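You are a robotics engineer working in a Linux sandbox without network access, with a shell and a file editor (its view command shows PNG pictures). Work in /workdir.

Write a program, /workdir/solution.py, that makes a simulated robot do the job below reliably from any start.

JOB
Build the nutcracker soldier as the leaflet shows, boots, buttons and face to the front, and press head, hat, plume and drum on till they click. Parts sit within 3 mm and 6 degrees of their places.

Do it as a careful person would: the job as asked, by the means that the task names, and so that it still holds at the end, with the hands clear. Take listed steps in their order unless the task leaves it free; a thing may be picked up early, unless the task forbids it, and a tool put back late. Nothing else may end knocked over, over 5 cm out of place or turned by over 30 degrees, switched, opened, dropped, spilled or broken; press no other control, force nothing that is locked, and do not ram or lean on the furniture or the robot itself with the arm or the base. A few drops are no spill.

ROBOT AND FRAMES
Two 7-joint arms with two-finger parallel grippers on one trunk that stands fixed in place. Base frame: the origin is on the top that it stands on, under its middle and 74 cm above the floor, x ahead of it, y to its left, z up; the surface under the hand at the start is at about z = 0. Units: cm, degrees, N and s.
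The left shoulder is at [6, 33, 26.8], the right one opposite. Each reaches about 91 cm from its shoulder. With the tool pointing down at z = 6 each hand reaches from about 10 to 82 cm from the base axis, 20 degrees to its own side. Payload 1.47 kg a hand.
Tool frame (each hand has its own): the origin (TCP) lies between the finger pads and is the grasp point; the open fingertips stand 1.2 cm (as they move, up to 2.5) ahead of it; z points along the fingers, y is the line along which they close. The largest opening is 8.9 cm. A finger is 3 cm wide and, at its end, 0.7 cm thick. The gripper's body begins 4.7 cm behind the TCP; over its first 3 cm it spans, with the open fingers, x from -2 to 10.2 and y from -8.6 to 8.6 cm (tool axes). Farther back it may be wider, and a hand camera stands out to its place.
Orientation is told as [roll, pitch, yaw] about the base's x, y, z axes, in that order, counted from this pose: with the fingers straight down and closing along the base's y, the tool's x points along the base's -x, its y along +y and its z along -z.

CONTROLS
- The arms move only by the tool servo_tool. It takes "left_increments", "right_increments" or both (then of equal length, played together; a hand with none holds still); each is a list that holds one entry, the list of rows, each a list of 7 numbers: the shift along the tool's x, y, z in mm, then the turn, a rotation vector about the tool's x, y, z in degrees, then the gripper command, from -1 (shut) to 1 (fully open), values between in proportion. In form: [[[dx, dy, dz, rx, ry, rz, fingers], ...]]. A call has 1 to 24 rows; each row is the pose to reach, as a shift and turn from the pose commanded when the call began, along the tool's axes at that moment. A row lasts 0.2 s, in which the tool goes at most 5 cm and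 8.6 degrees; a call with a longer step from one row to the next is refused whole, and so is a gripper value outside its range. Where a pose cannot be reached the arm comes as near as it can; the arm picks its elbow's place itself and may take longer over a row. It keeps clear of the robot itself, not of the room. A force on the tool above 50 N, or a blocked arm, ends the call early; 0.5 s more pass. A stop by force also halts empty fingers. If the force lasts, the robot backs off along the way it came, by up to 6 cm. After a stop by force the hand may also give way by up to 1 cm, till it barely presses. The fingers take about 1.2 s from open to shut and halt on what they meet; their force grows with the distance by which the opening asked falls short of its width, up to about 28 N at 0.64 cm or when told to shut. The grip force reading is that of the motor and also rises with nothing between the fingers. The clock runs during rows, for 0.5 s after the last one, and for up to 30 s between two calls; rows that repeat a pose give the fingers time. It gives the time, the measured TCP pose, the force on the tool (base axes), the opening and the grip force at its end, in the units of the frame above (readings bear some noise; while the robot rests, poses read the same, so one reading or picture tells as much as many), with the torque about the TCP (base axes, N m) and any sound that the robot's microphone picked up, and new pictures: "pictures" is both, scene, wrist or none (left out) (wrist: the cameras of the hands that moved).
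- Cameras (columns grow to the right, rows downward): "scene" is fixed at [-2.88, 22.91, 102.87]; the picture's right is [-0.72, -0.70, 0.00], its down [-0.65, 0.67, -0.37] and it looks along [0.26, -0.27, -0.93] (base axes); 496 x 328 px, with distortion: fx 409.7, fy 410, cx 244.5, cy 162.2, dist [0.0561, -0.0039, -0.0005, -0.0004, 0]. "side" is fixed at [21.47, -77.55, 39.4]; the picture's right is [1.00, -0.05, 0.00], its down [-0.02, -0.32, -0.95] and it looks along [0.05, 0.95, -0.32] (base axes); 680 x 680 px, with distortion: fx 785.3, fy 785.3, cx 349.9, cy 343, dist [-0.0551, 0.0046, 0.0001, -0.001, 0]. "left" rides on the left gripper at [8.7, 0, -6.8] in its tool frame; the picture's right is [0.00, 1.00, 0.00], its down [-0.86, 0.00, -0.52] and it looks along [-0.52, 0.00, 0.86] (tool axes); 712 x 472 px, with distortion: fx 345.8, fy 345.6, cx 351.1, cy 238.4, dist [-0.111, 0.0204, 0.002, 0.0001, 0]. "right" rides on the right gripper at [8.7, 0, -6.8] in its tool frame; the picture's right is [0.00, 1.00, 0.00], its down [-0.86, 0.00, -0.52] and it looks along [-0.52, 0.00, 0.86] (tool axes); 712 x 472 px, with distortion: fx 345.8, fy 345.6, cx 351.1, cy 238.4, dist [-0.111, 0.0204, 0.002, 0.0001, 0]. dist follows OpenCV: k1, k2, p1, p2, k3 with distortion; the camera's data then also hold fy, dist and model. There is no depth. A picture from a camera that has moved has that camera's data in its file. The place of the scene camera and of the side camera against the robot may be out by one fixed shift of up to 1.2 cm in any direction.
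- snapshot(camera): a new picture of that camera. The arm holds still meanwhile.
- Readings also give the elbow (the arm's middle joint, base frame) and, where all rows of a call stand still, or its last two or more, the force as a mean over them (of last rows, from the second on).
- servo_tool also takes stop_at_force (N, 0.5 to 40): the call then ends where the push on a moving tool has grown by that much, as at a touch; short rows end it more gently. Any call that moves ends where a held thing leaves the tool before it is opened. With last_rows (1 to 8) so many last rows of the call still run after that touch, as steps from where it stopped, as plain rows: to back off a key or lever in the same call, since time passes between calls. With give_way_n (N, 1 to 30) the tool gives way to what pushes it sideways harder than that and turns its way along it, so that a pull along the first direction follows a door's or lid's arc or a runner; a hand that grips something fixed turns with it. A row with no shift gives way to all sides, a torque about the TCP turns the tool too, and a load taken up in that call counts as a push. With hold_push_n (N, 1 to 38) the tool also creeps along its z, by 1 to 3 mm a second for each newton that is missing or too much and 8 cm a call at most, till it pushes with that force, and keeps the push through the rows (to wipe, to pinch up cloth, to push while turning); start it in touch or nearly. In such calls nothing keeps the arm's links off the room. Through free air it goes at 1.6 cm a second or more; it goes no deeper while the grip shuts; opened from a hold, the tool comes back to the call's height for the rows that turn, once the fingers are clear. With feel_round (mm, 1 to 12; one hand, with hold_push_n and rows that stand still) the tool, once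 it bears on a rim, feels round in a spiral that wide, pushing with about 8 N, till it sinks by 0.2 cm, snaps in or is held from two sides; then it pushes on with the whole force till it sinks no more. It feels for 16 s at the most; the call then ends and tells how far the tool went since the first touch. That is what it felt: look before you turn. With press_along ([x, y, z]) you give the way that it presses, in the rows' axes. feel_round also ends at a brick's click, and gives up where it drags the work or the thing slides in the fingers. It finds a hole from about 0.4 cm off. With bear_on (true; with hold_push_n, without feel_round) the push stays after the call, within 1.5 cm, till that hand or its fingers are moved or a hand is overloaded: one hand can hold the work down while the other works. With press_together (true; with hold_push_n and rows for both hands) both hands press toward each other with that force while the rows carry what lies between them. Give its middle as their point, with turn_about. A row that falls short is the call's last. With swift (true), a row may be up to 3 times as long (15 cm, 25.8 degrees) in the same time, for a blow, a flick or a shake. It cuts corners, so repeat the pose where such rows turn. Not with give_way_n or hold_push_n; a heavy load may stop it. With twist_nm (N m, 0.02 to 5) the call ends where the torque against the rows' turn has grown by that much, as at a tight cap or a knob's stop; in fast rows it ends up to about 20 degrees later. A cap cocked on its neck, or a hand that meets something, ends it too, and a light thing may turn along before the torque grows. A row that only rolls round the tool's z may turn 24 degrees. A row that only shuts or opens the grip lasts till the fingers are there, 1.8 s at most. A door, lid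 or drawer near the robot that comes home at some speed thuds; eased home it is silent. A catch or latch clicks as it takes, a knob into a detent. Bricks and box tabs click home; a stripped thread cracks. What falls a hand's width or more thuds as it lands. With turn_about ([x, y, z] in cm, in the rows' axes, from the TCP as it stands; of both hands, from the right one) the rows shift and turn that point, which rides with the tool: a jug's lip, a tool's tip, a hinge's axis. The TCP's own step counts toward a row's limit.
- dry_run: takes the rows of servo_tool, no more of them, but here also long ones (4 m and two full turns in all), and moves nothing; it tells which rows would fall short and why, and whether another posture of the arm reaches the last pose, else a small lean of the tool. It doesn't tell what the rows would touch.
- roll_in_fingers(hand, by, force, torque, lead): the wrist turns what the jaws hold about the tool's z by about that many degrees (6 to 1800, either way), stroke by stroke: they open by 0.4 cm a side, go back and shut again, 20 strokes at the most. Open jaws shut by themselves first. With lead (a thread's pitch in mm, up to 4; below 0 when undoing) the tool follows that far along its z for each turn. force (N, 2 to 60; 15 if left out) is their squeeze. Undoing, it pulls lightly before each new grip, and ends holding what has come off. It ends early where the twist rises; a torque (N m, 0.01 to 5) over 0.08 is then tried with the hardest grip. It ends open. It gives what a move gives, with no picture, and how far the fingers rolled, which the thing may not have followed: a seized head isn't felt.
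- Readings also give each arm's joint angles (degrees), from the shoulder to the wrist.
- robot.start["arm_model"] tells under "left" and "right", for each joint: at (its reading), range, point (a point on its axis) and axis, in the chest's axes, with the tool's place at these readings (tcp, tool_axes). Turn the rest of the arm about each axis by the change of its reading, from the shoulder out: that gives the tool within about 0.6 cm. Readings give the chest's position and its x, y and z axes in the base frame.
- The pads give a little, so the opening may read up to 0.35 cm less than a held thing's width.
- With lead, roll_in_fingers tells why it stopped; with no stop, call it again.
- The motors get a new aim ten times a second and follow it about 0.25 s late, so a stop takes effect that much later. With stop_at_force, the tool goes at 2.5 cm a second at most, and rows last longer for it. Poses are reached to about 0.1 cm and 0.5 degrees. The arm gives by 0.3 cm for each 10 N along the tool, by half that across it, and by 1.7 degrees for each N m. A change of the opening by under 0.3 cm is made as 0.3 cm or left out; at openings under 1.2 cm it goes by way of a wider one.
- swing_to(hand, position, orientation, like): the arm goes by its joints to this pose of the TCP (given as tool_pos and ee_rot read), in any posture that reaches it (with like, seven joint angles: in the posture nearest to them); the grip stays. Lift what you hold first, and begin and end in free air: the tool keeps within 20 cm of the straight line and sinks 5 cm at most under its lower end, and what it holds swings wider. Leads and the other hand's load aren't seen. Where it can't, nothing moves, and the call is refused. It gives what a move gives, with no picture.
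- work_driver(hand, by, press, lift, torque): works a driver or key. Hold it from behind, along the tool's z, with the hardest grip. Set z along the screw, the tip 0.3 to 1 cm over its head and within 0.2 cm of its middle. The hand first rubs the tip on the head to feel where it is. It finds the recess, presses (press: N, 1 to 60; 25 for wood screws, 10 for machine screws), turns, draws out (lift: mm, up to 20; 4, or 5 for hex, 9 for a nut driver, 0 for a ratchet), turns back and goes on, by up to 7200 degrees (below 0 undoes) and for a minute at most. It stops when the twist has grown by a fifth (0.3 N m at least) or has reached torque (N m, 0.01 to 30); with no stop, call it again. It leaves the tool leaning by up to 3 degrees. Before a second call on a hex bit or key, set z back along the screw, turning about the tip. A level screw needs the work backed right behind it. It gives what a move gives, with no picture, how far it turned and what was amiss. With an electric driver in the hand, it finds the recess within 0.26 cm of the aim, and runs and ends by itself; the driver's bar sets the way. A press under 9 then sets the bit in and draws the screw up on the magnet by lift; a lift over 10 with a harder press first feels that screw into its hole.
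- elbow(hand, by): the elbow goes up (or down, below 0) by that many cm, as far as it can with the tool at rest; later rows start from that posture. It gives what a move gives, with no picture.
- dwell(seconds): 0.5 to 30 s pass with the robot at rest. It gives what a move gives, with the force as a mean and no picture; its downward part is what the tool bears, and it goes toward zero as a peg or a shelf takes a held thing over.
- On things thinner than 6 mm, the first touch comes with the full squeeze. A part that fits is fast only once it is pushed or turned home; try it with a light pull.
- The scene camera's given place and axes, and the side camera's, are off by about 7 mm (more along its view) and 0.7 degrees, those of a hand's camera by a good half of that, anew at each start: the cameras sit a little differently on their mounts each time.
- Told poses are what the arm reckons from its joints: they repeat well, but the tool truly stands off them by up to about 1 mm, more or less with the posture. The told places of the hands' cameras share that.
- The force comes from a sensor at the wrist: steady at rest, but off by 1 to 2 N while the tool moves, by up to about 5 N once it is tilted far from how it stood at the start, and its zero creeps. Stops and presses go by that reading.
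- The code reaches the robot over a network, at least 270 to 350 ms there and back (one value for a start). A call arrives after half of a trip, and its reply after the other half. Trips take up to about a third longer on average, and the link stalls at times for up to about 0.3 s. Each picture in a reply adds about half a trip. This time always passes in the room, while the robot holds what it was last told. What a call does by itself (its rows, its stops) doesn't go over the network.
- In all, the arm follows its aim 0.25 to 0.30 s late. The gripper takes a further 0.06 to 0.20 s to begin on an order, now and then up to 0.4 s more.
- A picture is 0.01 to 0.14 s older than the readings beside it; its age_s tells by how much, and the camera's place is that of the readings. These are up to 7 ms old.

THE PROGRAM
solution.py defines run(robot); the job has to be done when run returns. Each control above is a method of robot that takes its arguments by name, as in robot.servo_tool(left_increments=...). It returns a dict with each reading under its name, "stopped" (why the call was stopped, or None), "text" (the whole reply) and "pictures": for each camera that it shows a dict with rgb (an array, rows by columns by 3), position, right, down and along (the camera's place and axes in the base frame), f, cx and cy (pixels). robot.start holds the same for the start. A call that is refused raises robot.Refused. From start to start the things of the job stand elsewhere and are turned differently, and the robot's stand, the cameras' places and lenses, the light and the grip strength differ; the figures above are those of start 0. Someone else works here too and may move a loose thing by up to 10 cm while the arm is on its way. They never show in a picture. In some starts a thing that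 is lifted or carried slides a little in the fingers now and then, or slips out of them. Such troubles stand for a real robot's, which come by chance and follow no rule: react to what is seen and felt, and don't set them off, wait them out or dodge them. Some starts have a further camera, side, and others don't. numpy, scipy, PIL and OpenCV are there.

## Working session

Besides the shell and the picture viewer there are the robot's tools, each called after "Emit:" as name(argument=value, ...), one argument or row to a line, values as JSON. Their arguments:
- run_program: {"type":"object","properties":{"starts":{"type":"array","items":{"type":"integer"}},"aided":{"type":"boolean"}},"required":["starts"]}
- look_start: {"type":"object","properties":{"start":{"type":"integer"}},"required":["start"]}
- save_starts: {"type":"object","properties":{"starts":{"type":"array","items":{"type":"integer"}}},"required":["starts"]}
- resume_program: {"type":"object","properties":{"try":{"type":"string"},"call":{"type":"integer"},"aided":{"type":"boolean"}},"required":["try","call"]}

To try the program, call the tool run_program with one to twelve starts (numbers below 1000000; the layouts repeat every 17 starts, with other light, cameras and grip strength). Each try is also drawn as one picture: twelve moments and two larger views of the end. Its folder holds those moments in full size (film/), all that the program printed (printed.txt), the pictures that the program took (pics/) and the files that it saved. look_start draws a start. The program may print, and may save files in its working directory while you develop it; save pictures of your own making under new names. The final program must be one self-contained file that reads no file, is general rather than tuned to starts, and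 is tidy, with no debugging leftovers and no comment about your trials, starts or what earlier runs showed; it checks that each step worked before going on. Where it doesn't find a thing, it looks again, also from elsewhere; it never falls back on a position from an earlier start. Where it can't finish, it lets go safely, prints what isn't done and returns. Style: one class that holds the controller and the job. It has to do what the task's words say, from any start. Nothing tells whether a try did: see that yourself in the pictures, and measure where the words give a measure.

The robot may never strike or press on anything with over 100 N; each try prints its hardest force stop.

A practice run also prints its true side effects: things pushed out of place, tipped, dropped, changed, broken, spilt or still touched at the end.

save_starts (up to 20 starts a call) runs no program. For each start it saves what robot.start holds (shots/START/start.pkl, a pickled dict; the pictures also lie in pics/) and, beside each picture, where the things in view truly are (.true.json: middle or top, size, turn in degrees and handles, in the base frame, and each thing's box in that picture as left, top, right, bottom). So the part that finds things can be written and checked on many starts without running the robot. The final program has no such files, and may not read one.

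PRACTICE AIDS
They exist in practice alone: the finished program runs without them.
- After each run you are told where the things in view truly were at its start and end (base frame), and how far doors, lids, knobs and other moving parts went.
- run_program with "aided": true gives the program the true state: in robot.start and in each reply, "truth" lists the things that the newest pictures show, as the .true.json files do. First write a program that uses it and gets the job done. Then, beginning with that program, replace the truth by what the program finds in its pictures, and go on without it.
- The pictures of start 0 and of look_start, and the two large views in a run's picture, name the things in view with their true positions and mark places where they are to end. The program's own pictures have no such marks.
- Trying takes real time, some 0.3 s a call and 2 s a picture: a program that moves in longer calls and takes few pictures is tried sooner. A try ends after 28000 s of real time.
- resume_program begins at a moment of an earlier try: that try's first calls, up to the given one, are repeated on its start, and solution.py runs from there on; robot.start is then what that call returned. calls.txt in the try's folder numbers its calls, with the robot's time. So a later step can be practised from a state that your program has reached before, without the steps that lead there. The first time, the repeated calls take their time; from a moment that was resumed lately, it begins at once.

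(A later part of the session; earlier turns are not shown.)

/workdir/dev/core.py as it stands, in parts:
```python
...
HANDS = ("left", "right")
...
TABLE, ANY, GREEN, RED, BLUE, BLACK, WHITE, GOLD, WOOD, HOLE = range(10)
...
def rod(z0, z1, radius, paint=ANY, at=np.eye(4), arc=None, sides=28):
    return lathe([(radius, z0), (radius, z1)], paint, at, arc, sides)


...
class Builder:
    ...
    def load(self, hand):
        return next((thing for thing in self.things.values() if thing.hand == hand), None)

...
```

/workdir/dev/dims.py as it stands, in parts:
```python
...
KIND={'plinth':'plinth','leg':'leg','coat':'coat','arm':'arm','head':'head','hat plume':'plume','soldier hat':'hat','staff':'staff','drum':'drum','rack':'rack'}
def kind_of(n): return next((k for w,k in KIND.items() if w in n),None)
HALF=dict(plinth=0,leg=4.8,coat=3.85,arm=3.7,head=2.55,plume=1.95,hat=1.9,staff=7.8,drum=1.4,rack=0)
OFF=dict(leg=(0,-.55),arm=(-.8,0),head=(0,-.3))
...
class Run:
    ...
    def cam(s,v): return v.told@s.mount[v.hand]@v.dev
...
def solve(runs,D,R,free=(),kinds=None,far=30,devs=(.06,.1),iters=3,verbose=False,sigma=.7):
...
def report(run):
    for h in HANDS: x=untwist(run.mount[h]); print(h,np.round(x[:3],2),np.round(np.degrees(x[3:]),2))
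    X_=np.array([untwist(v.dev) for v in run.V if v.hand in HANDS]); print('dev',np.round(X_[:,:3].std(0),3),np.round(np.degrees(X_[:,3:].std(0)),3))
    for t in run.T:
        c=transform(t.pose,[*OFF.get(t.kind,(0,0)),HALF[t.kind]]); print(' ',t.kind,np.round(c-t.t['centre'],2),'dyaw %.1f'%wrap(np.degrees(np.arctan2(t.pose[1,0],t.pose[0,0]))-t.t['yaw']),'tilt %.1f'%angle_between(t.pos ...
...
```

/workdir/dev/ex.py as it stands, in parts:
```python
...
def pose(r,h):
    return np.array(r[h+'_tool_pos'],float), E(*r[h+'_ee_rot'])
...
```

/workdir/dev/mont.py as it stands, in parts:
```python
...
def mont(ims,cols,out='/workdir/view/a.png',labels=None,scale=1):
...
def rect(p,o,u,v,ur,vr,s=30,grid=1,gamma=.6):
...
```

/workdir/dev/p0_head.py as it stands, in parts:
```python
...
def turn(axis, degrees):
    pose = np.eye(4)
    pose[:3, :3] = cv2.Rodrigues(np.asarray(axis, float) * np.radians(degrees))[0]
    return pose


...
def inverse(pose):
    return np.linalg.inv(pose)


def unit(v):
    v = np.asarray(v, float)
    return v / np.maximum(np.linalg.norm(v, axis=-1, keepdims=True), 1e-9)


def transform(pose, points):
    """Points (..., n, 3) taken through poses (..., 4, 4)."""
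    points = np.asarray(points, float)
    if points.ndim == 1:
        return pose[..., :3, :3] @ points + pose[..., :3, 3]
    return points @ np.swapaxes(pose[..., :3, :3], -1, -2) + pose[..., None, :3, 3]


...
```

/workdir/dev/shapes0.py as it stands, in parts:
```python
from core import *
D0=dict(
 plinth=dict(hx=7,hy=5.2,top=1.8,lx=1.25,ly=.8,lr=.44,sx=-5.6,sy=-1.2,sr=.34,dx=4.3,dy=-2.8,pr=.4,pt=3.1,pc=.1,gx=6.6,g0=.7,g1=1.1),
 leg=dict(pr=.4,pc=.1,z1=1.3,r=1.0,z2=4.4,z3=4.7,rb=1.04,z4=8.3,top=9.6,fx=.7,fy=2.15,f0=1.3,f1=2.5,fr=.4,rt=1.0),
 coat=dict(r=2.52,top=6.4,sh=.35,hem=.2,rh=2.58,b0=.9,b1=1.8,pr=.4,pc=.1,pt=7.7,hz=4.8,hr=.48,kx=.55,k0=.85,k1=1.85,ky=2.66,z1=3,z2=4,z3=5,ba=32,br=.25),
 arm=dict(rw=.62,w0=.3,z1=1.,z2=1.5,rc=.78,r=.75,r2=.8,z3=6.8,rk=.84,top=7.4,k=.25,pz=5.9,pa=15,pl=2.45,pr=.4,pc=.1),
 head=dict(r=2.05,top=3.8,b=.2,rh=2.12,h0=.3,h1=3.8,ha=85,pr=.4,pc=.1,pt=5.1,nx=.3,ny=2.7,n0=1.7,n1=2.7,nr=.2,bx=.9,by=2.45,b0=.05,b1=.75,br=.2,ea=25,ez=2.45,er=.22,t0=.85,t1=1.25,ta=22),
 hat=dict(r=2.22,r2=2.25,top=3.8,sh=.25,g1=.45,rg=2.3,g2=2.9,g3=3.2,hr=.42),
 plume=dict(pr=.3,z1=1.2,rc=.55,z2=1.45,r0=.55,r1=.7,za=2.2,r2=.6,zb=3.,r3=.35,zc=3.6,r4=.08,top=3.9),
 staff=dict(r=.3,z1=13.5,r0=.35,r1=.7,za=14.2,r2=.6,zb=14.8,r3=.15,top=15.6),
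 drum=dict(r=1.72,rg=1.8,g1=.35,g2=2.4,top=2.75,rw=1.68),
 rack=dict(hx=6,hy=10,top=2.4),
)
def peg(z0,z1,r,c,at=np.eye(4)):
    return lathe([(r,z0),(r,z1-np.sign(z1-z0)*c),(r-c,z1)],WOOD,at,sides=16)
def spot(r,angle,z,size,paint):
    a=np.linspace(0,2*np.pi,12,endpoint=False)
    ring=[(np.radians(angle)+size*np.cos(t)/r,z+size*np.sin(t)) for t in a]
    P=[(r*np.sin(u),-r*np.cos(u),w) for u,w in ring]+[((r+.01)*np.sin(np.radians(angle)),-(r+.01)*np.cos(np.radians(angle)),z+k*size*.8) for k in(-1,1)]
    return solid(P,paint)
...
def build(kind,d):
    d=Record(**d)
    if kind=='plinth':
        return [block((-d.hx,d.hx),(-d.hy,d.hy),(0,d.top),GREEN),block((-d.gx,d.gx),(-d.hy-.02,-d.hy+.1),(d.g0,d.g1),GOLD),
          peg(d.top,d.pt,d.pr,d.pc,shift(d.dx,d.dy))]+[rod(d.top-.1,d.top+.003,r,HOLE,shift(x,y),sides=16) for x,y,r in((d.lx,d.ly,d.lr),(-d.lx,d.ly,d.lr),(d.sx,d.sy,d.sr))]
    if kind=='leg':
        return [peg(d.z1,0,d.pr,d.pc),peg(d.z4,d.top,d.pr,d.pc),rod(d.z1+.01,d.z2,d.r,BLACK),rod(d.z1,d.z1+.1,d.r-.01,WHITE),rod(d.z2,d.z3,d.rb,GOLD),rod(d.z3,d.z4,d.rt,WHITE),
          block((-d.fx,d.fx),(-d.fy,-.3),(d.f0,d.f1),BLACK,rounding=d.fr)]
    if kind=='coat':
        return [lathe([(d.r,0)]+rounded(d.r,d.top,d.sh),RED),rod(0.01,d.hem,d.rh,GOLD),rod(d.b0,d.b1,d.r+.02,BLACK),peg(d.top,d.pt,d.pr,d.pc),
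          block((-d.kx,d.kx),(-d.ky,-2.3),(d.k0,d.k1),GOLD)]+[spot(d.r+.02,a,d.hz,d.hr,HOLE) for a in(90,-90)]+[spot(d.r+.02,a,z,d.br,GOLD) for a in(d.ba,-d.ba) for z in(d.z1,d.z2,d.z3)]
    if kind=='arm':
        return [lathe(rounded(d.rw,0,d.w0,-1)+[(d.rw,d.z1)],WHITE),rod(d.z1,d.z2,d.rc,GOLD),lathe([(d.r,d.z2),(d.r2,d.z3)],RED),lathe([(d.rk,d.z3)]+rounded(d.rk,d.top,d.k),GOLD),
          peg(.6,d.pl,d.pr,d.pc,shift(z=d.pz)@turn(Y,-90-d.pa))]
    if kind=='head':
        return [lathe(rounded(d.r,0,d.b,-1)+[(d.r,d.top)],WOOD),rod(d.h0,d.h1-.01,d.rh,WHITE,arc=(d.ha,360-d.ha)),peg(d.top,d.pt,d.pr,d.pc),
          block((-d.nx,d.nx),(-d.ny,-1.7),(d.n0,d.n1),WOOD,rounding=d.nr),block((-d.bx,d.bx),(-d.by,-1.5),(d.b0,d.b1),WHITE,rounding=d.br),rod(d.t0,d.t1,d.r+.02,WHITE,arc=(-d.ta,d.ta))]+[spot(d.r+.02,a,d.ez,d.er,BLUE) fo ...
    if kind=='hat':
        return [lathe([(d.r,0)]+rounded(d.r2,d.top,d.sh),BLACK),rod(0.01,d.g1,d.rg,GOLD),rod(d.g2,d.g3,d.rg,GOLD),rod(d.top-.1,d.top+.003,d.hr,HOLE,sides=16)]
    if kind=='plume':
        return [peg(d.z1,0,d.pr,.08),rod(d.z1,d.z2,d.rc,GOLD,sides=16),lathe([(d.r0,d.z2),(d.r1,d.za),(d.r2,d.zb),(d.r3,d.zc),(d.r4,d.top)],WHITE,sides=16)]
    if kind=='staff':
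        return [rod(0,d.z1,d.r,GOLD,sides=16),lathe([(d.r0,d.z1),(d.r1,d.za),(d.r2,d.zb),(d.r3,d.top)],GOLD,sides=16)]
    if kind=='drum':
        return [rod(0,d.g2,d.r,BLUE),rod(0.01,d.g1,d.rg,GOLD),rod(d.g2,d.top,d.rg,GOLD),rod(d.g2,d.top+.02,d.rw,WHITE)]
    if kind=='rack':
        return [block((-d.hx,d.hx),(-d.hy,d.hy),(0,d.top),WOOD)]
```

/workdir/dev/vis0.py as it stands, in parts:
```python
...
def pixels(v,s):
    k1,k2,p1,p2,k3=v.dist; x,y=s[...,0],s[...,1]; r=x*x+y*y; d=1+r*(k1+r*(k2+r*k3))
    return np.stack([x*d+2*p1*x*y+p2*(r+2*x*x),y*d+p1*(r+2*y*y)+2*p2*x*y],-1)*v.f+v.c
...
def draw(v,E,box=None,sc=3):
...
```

View /workdir/view/a.png

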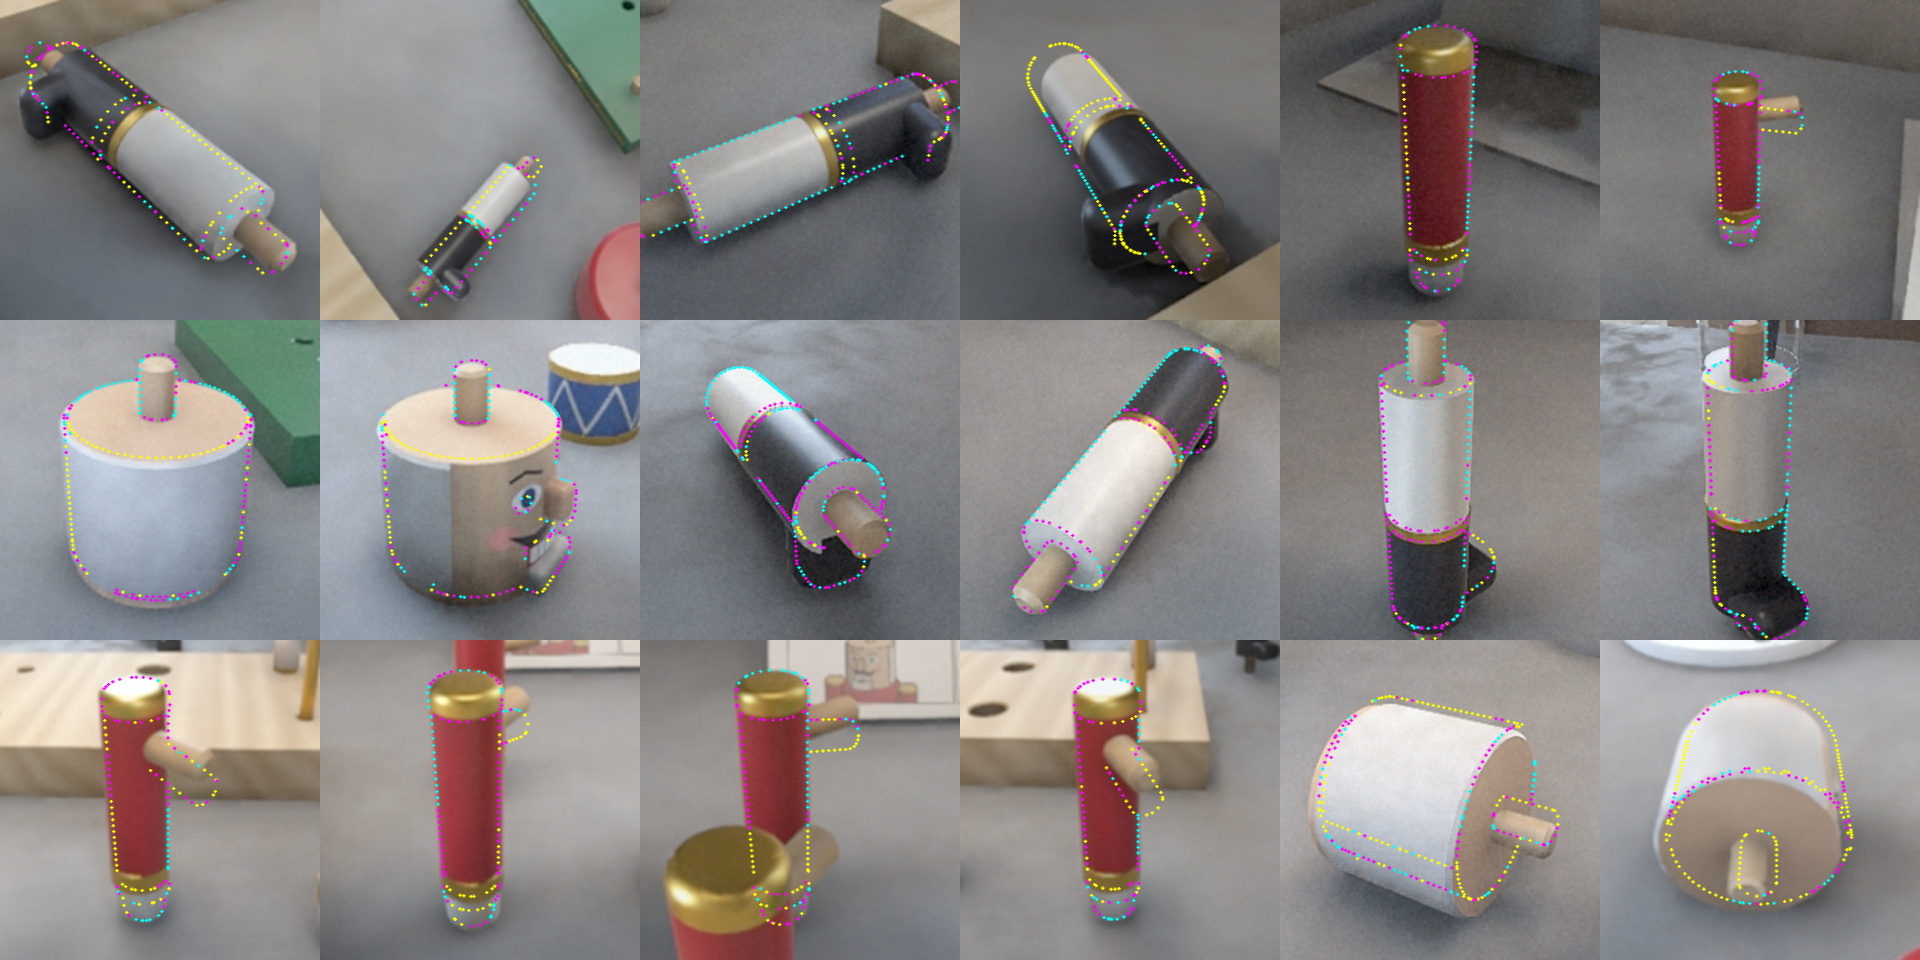

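```bash
cd /workdir/dev; sed -i 's/pz=5.9,pa=15/pz=6.1,pa=0/; s/z1=1.,z2=1.5,rc=.78,r=.75,r2=.8/z1=1.1,z2=1.6,rc=.84,r=.8,r2=.8/; s/head=dict(r=2.05,top=3.8,b=.2,rh=2.12/head=dict(r=2.1,top=3.8,b=.2,rh=2.18/; s/z1=1.3,r=1.0,z2=4.4,z3=4.7,rb=1.04,z4=8.3,top=9.6,fx=.7,fy=2.15,f0=1.3,f1=2.5,fr=.4,rt=1.0/z1=1.3,r=1.05,z2=4.5,z3=4.8,rb=1.08,z4=8.3,top=9.6,fx=.8,fy=2.15,f0=1.3,f1=2.5,fr=.4,rt=1.05/' shapes0.py
cat > t4.py <<'E'
from dims import *
runs,D1=pickle.load(open('fit_tool.pkl','rb')); D=copy.deepcopy(D0); D['plinth']=D1['plinth']
def spin(t,a,z):
    c=np.array(t.t['centre']); c[2]=z
    P=t.pose@turn(Z,a); P[:3,3]+=c-transform(P,[*OFF[t.kind],HALF[t.kind]]); P[2,3]=z; t.pose=P
for r in runs:
    for t in r.T:
        if t.t['tilt']==90: spin(t,(-75 if t.t['yaw']==-1 else 75) if t.kind=='leg' else 55,1.06 if t.kind=='leg' else 2.15)
dv=(.025,.035)
for R in (10,7,5,4): solve(runs,D,R,devs=dv)
K=[k for k in D]
for R in (5,4,3,3,2,2): solve(runs,D,R,free=K,devs=dv,far=26)
for r in runs: report(r)
for k in K: print(k,' '.join('%s=%.2f'%kv for kv in D[k].items()))
for r in runs:
    for v in r.V: v.__dict__.pop('f32',0)
pickle.dump((runs,D),open('fit2.pkl','wb'))
ims=[]
for r in runs:
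  for t in r.T:
    if t.kind in('leg','arm','head','coat'):
      vs=sorted([v for v in r.V if v.hand in HANDS and id(t) in v.E],key=lambda v:np.linalg.norm(transform(inverse(r.cam(v)),t.t['centre'])-[0,0,12]))
      for v in vs[:2]: ims.append(draw(v,[v.E[id(t)]],200,1.6))
mont(ims,6)
E
python t4.py
```

```text
R 10 n 30160 mad 0.46 in 0.69
R 7 n 29675 mad 0.39 in 0.74
R 5 n 29334 mad 0.36 in 0.76
R 4 n 29026 mad 0.34 in 0.78
R 5 n 25316 mad 0.25 in 0.85
R 4 n 26083 mad 0.22 in 0.88
R 3 n 25211 mad 0.19 in 0.91
R 3 n 25741 mad 0.19 in 0.92
R 2 n 25792 mad 0.18 in 0.94
R 2 n 25878 mad 0.18 in 0.94
left [-0.02 -0.19  0.45] [ 0.01 -0.04 -0.36]
right [0.27 0.14 0.16] [-0.3   0.06 -0.27]
dev [0.018 0.015 0.015] [0.022 0.024 0.026]
  plinth [ 0.02  0.04 -1.6 ] dyaw 0.5 tilt 0.1
  leg [-0.05  0.01 -0.09] dyaw -0.1 tilt 89.9
  leg [-0.05  0.02 -0.  ] dyaw 0.1 tilt 90.0
  coat [ 0.02 -0.03 -0.06] dyaw 0.3 tilt 0.1
  arm [-0.02 -0.05 -0.  ] dyaw 0.3 tilt 0.0
  arm [0.02 0.06 0.  ] dyaw -1.0 tilt 0.0
  staff [ 0.02 -0.   -0.01] dyaw -8.5 tilt 1.4
  head [-0.02  0.03 -0.05] dyaw 0.3 tilt 0.0
  hat [ 0.05  0.02 -0.  ] dyaw 0.7 tilt 0.0
  plume [-0.03 -0.02  0.01] dyaw 2.5 tilt 0.5
  drum [ 0.09 -0.   -0.  ] dyaw -2.3 tilt 0.0
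  rack [  0.63   0.36 -13.3 ] dyaw -0.2 tilt 0.1
  rack [ 0.02  0.05 -1.19] dyaw 0.3 tilt 0.0
left [0.16 0.26 0.58] [-0.33 -0.07 -0.19]
right [-0.47  0.    0.05] [ 0.05  0.2  -0.13]
dev [0.017 0.026 0.029] [0.023 0.018 0.025]
  plinth [-0.01 -0.01 -1.59] dyaw 0.0 tilt 0.0
  leg [-0.01 -0.03 -0.01] dyaw -0.3 tilt 100.1
  leg [-0.04 -0.01 -0.  ] dyaw 1.3 tilt 0.0
  coat [ 0.05  0.05 -0.06] dyaw 0.5 tilt 0.0
  arm [-0.04 -0.02  0.  ] dyaw 0.1 tilt 0.0
  arm [-0.04 -0.01 -0.  ] dyaw -0.4 tilt 0.0
  staff [-0.02  0.03 -0.01] dyaw 12.4 tilt 1.4
  head [ 0.04  0.08 -0.01] dyaw -0.3 tilt 90.0
  hat [ 0.04  0.02 -0.01] dyaw 0.7 tilt 0.0
  plume [-0.    0.05  0.02] dyaw -1.2 tilt 0.2
  drum [-0.05 -0.   -0.  ] dyaw 1.2 tilt 0.0
  rack [  0.58   0.18 -13.3 ] dyaw 0.2 tilt 0.1
  rack [-0.02  0.04 -1.2 ] dyaw -0.2 tilt 0.0
plinth hx=6.98 hy=5.18 top=1.77 lx=1.24 ly=0.79 lr=0.42 sx=-5.58 sy=-1.19 sr=0.32 dx=4.30 dy=-2.80 pr=0.39 pt=3.10 pc=0.10 gx=6.63 g0=0.64 g1=1.09
leg pr=0.40 pc=0.12 z1=1.32 r=1.07 z2=4.50 z3=4.81 rb=1.08 z4=8.32 top=9.59 fx=0.90 fy=2.03 f0=1.38 f1=2.34 fr=0.39 rt=1.05
coat r=2.59 top=6.41 sh=0.30 hem=0.25 rh=2.61 b0=1.22 b1=2.09 pr=0.40 pc=0.09 pt=7.72 hz=5.12 hr=0.42 kx=0.56 k0=0.94 k1=2.01 ky=2.66 z1=3.17 z2=3.97 z3=5.17 ba=31.41 br=0.26
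arm rw=0.76 w0=0.43 z1=1.16 z2=1.39 rc=0.84 r=0.83 r2=0.82 z3=6.88 rk=0.84 top=7.39 k=0.22 pz=6.00 pa=-0.03 pl=2.46 pr=0.40 pc=0.17
head r=2.10 top=3.80 b=0.00 rh=2.20 h0=0.32 h1=3.71 ha=84.35 pr=0.39 pc=0.10 pt=5.11 nx=0.30 ny=2.64 n0=1.69 n1=2.80 nr=0.20 bx=0.84 by=2.44 b0=-0.00 b1=0.79 br=0.18 ea=23.31 ez=2.55 er=0.18 t0=0.87 t1=1.28 ta=22.06
hat r=2.29 r2=2.27 top=3.81 sh=0.17 g1=0.61 rg=2.30 g2=3.10 g3=3.17 hr=0.40
plume pr=0.30 z1=1.20 rc=0.69 z2=1.48 r0=0.69 r1=0.71 za=2.42 r2=0.58 zb=3.12 r3=0.53 zc=3.28 r4=0.09 top=3.85
staff r=0.29 z1=13.46 r0=0.35 r1=0.69 za=14.03 r2=0.69 zb=14.81 r3=0.18 top=15.63
drum r=1.78 rg=1.84 g1=0.31 g2=2.40 top=2.74 rw=1.79
rack hx=6.00 hy=10.00 top=2.38
```

View /workdir/view/a.png

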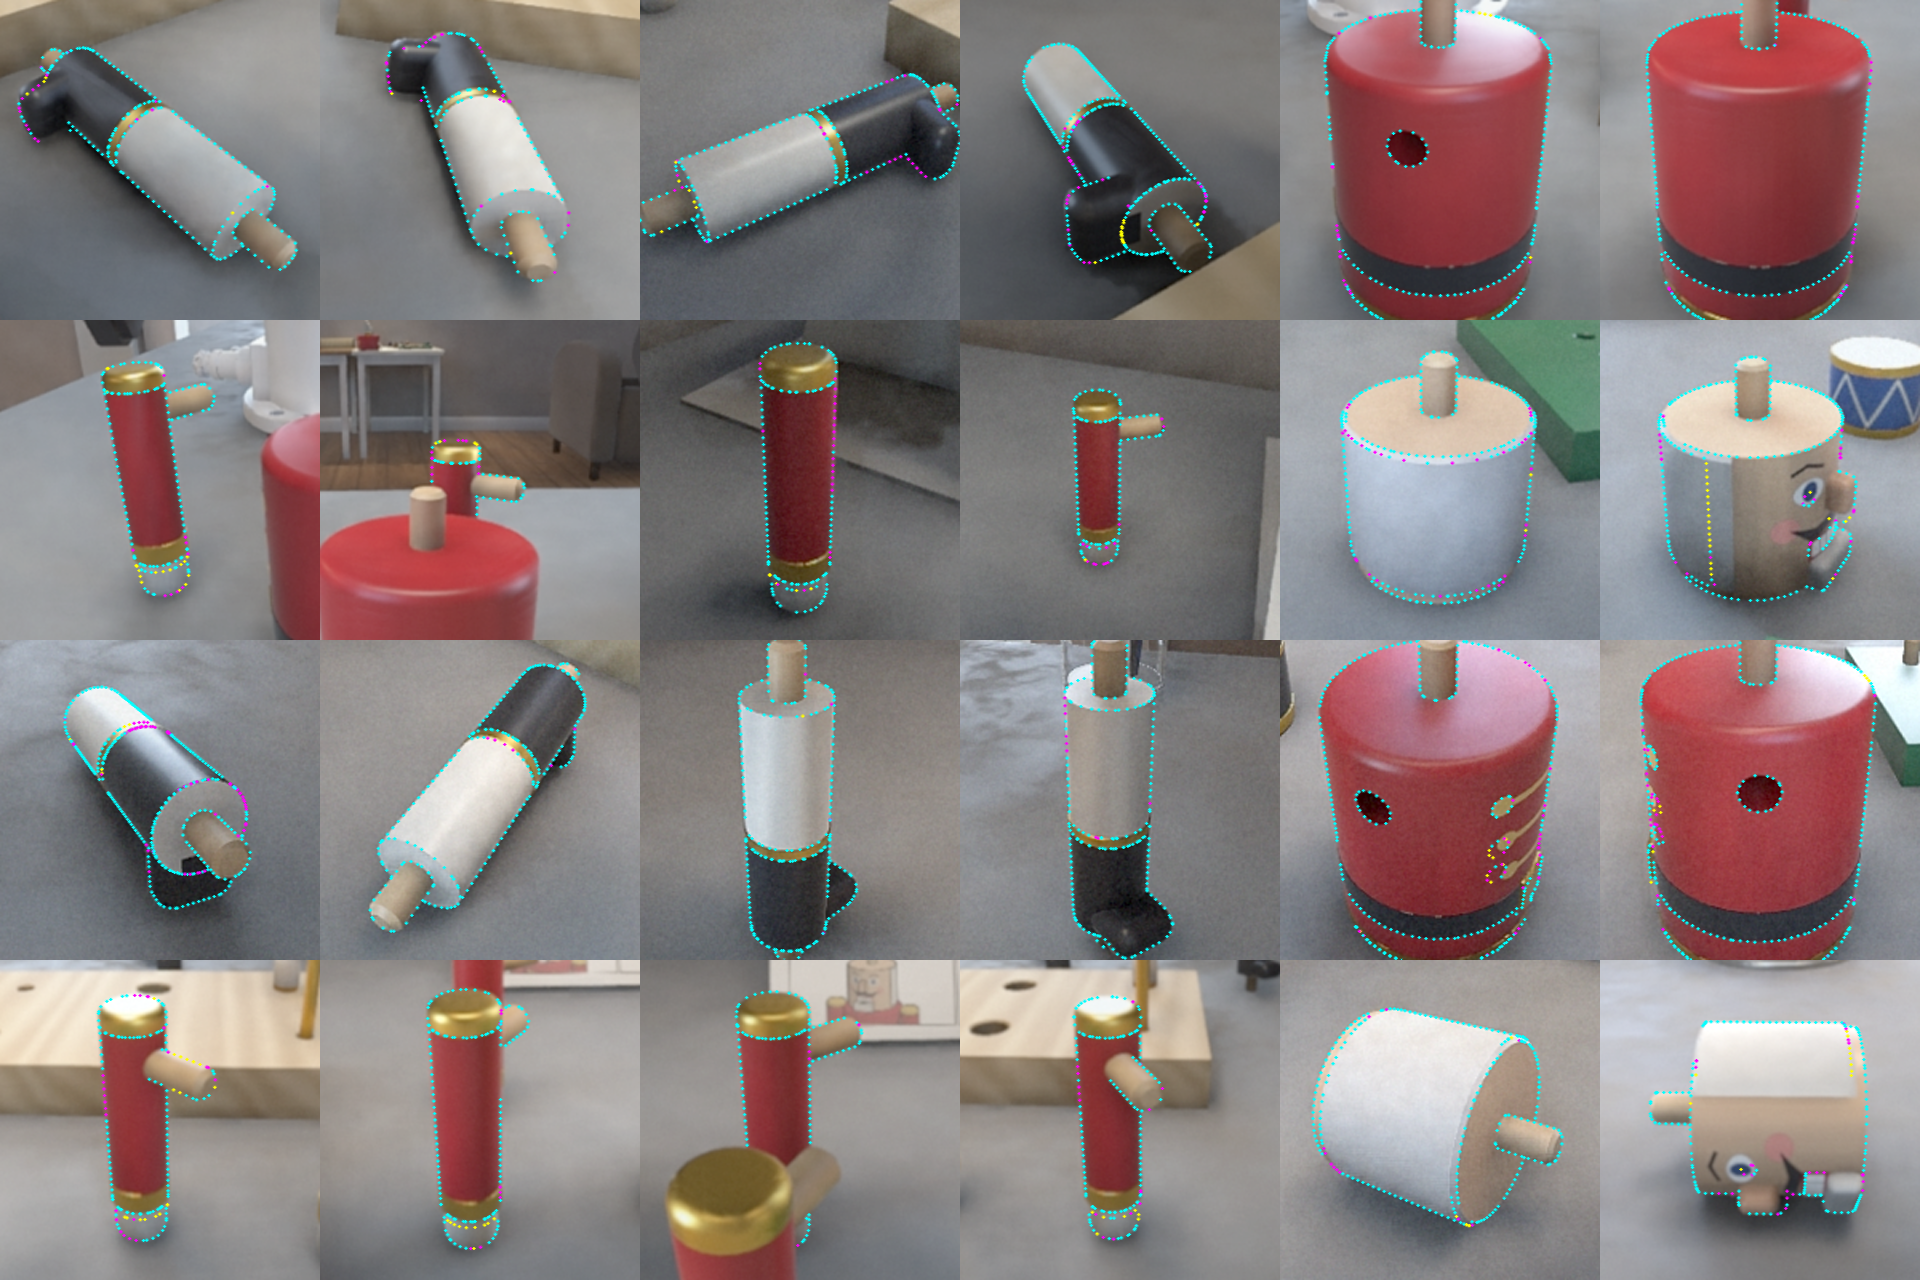

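```bash
cd /workdir/dev; cat > t5.py <<'E'
from dims import *
runs,D=pickle.load(open('fit2.pkl','rb'))
def unwrap(r,t,rad,ar,zr,s=50,skip=0):
    A,Zz=np.meshgrid(np.arange(ar[0],ar[1],np.degrees(1/s/rad)),np.arange(zr[1],zr[0],-1/s)); a=np.radians(A)
    L=np.stack([rad*np.sin(a),-rad*np.cos(a),Zz],-1); N=np.stack([np.sin(a),-np.cos(a),0*a],-1); P=transform(t.pose,L); N=N@t.pose[:3,:3].T
    best=np.zeros(a.shape); im=np.zeros(a.shape+(3,),'u1')
    for v in r.V:
        if v.hand not in HANDS or t.t['name'] not in v.tag: continue
        c=r.cam(v); Pc=transform(inverse(c),P); uv=pixels(v,Pc[...,:2]/Pc[...,2:]).astype('f4'); d=c[:3,3]-P
        q=(unit(d)*N).sum(-1)/np.linalg.norm(d,axis=-1)**2*(Pc[...,2]>3)*(abs(uv[...,0]-356)<200)*(uv[...,1]>0)*(uv[...,1]<330); m=q>best; best[m]=q[m]
        im[m]=cv2.remap(v.rgb,uv[...,0],uv[...,1],cv2.INTER_CUBIC)[m]
    im=(255*(im/255.)**.7).astype('u1'); ov=im.copy()
    for z in np.arange(np.ceil(zr[0]*2)/2,zr[1],.5):
        y=int((zr[1]-z)*s); cv2.line(ov,(0,y),(9999,y),(0,255,0),1); cv2.putText(im,'%.1f'%z,(0,y),0,.4,(0,255,255)); cv2.putText(ov,'%.1f'%z,(0,y),0,.4,(0,255,255))
    for x in range(int(np.ceil(ar[0]/20))*20,ar[1],20 if rad>1.5 else 60):
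        u=int(np.radians(x-ar[0])*rad*s); cv2.line(ov,(u,0),(u,9999),(0,255,0),1); cv2.putText(im,str(x),(u,12),0,.4,(0,255,255)); cv2.putText(ov,str(x),(u,12),0,.4,(0,255,255))
    return cv2.addWeighted(im,.75,ov,.25,0)
def T(r,k,n=0): return r,[t for t in r.T if t.kind==k][n]
a,b=runs
from mont import rect
def plane(r,t,o,u,w,ur,vr,k):
    v=r.V[k]; c=r.cam(v); p=dict(rgb=v.rgb,position=c[:3,3],right=c[:3,0],down=c[:3,1],along=c[:3,2],f=v.f[0],fy=v.f[1],cx=v.c[0],cy=v.c[1],dist=v.dist)
    return rect(p,transform(t.pose,o),t.pose[:3,:3]@u,t.pose[:3,:3]@w,ur,vr,s=70,gamma=.45)
mont([unwrap(*T(a,'head'),2.11,(-110,110),(-.3,4.2),60),unwrap(*T(b,'coat'),2.6,(-100,100),(-.2,6.5),55),np.hstack([unwrap(*T(a,'hat'),2.3,(-30,20),(-.3,4.2),80),unwrap(*T(b,'drum'),1.8,(0,60),(-.3,4.2),80),unwrap(*T(b,'arm'),.84,(-160,-20),(-.3,4.2),80)]),
 plane(*T(a,'leg',1),(0,0,1.3),X,Y,(-2.5,2.5),(-3,2),13),plane(*T(a,'leg',1),(.5,0,0),Y,Z,(-3,2),(-.5,4.5),12),plane(*T(b,'leg',0),(0,0,1.3),X,Y,(-2.5,2.5),(-3,2),11)],3)
for r in runs:
    for t in r.T:
        if t.kind in('leg','head','arm') : print(t.kind,np.round(t.pose[2],2),'spin',np.degrees(np.arctan2(t.pose[2,0],t.pose[2,1])))
        if t.kind in('staff','plume'): print(t.kind,np.round((inverse([q for q in r.T if q.kind=='rack'][-1].pose)@t.pose)[:3,2:].T,3))
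E
python t5.py
```

```text
leg [-0.96  0.27  0.    1.04] spin -74.49920202785202
leg [ 1.    0.07 -0.    1.04] spin 85.94150779332372
arm [-0.  0.  1. -0.] spin -43.05547086920326
arm [-0. -0.  1.  0.] spin -112.43184995363711
staff [[-0.013  0.021  1.   ]
 [ 3.009  6.995  0.493]]
head [-0.  0.  1.  0.] spin -19.880611022401894
plume [[ 4.000e-03 -7.000e-03  1.000e+00]
 [-3.015e+00  7.021e+00  1.257e+00]]
leg [ 0.    0.98 -0.18  2.47] spin 0.10644642773297246
leg [ 0.  0.  1. -0.] spin 47.691071042882434
arm [ 0. -0.  1.  0.] spin 146.26756365372037
arm [ 0. -0.  1. -0.] spin 161.78209000308414
staff [[-0.014  0.021  1.   ]
 [ 3.008  7.003  0.492]]
head [0.82 0.57 0.   2.06] spin 55.5244981487739
plume [[-2.000e-03  4.000e-03  1.000e+00]
 [-2.994e+00  6.975e+00  1.266e+00]]
```

View /workdir/view/a.png

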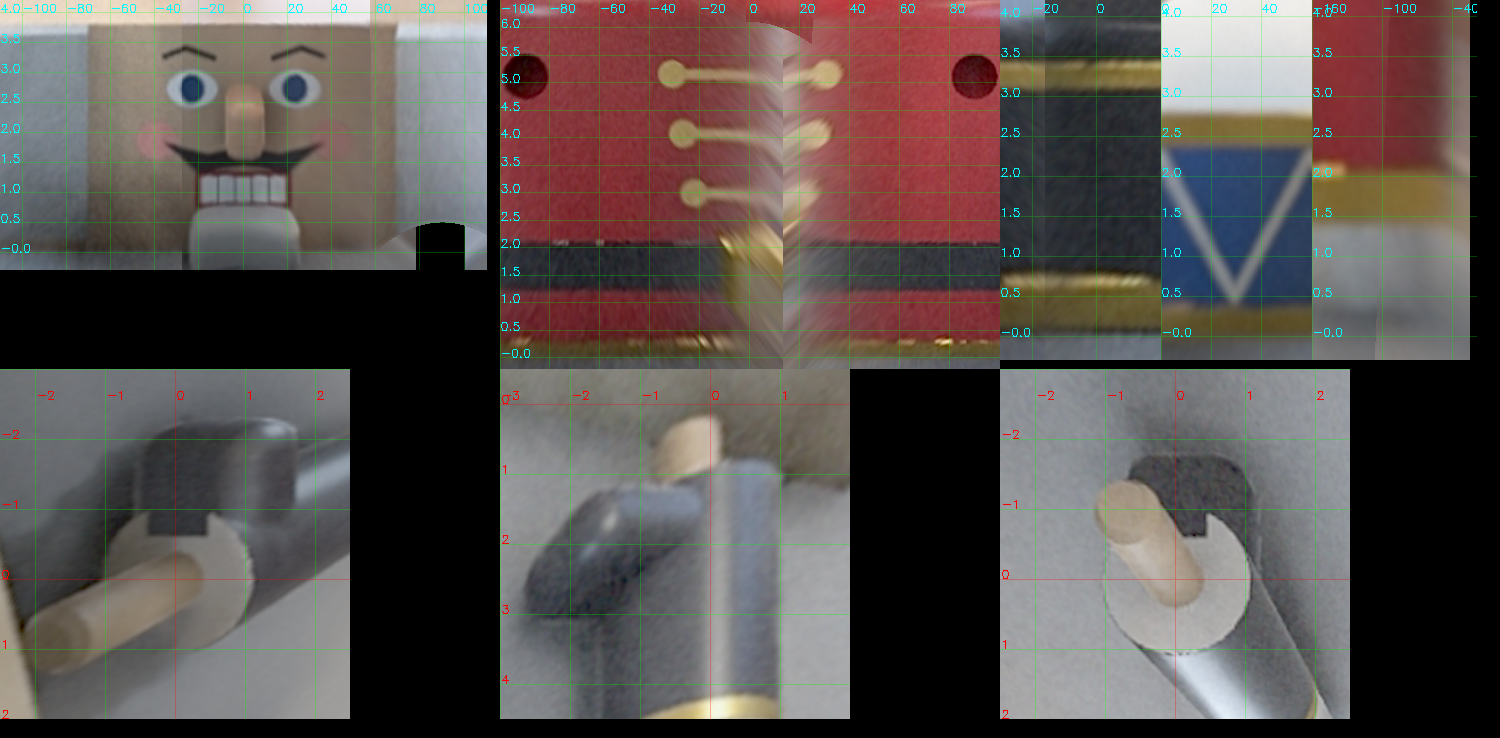

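```bash
cd /workdir/dev; python - <<'E'
import re
s=open('shapes0.py').read()
a=s.index('D0=dict('); b=s.index('def peg')
s=s[:a]+'''D0=dict(
 plinth=dict(hx=7,hy=5.2,top=1.8,lx=1.25,ly=.8,lr=.43,sx=-5.6,sy=-1.2,sr=.33,dx=4.3,dy=-2.8,pr=.4,pt=3.1,pc=.1,gx=6.6,g0=.65,g1=1.1),
 leg=dict(pr=.4,pc=.1,z1=1.3,r=1.06,z2=4.5,z3=4.8,rb=1.08,z4=8.3,top=9.6,fx=.85,fy=2.1,f0=1.3,f1=2.4,fr=.45,rt=1.05),
 coat=dict(r=2.6,top=6.4,sh=.3,hem=.3,rh=2.63,b0=1.2,b1=2.1,pr=.4,pc=.1,pt=7.7,hz=5.1,hr=.43,kx=.6,k0=1.1,k1=2.2,ky=2.7,z1=3,z2=4.07,z3=5.15,ba=31,bba=27,bca=22,br=.25),
 arm=dict(rw=.76,w0=.43,z1=1.4,z2=2.1,rc=.85,r=.82,r2=.82,z3=6.88,rk=.84,top=7.4,k=.22,pz=6,pa=0,pl=2.46,pr=.4,pc=.15),
 head=dict(r=2.1,top=3.8,b=.05,rh=2.19,h0=.32,h1=3.71,ha=70,pr=.4,pc=.1,pt=5.1,nx=.3,ny=2.64,n0=1.7,n1=2.8,nr=.2,bx=.85,by=2.44,b0=.0,b1=.8,br=.18,ea=23.5,ez=2.7,er=.23,t0=.8,t1=1.28,ta=20),
 hat=dict(r=2.3,r2=2.3,top=3.8,sh=.2,g1=.7,rg=2.33,g2=3.1,g3=3.45,hr=.38),
 plume=dict(pr=.3,z1=1.2,rc=.7,z2=1.48,r0=.69,r1=.71,za=2.42,r2=.6,zb=3.,r3=.4,zc=3.5,r4=.08,top=3.9),
 staff=dict(r=.3,z1=13.46,r0=.35,r1=.69,za=14.03,r2=.69,zb=14.8,r3=.18,top=15.6),
 drum=dict(r=1.8,rg=1.84,g1=.35,g2=2.4,top=2.75,rw=1.75),
 rack=dict(hx=6,hy=10,top=2.4),
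)
'''+s[b:]
s=s.replace("[spot(d.r+.02,a,z,d.br,GOLD) for a in(d.ba,-d.ba) for z in(d.z1,d.z2,d.z3)]","[spot(d.r+.02,a*q,z,d.br,GOLD) for q in(1,-1) for a,z in((d.bca,d.z1),(d.bba,d.z2),(d.ba,d.z3))]").replace("(-d.fy,-.3)","(-d.fy,-.2)").replace("rod(d.h0,d.h1-.01,d.rh,WHITE,arc=(d.ha,360-d.ha))","rod(d.h0,d.h1-.01,d.rh,WHITE,arc=(d.ha,360-d.ha))")
open('shapes0.py','w').write(s)
s=open('dims.py').read().replace("def kind_of(n): return next(","def kind_of(n): return None if 'leaflet' in n else next(")
open('dims.py','w').write(s)
E
cat > t4.py <<'E'
from dims import *
runs,D1=pickle.load(open('fit2.pkl','rb')); D=copy.deepcopy(D0)
for r in runs: r.T=[t for t in r.T if 'leaflet' not in t.t['name']]
runs[0].T[1].pose=runs[0].T[1].pose@turn(Z,-9)
dv=(.025,.035)
for R in (5,4): solve(runs,D,R,devs=dv)
K=[k for k in D]
for R in (3,3,2,2): solve(runs,D,R,free=K,devs=dv,far=26)
for k in K: print(k,' '.join('%s=%.2f'%kv for kv in D[k].items() if abs(kv[1]-D0[k][kv[0]])>.025))
for r in runs:
    for v in r.V: v.__dict__.pop('f32',0)
    for t in r.T:
        if t.kind=='leg': print(np.degrees(np.arctan2(t.pose[2,0],t.pose[2,1])))
pickle.dump((runs,D),open('fit3.pkl','wb'))
ims=[]
for r in runs:
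  for t in r.T:
    if t.kind in('leg','head','hat','plume','staff','drum'):
      vs=sorted([v for v in r.V if v.hand in HANDS and id(t) in v.E],key=lambda v:np.linalg.norm(transform(inverse(r.cam(v)),t.t['centre'])-[0,0,12]))
      for v in vs[:1]: ims.append(draw(v,[v.E[id(t)]],*((200,1.6) if t.kind!='staff' else (320,1))))
mont(ims,5)
E
python t4.py; cat > t6.py <<'E'
from mont import *
ims=[]
for s in range(17):
    st=pickle.load(open(f'/workdir/shots/{s}/start.pkl','rb'))
    if s%2==0 and s<16: ims+=[st['pictures']['left']['rgb']]
mont(ims,4,scale=.66,out='/workdir/view/b.png')
E
python t6.py
```

```text
R 5 n 29031 mad 0.23 in 0.91
R 4 n 28822 mad 0.23 in 0.92
R 3 n 24912 mad 0.18 in 0.94
R 3 n 25283 mad 0.17 in 0.94
R 2 n 25282 mad 0.17 in 0.95
R 2 n 25449 mad 0.17 in 0.95
plinth top=1.77 gx=6.63
leg fx=0.89 fy=2.03 f0=1.41 f1=2.32 fr=0.34
coat hem=0.34 kx=0.57 k1=2.23 ky=2.67 ba=31.54 bba=27.24 bca=22.69
arm pa=-0.04 pc=0.18
head b=0.00 ea=23.23 ez=2.73 t0=0.86 ta=19.23
hat r2=2.27 sh=0.17 g1=0.74 rg=2.30
plume z2=1.45 za=2.48 r2=0.55 zb=3.21 r3=0.44 zc=3.36 top=3.82
staff r0=0.31 za=13.96
drum rw=1.79
rack 
-88.22753181265375
87.93366161702916
-0.02421031870058255
52.62772244928786
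```

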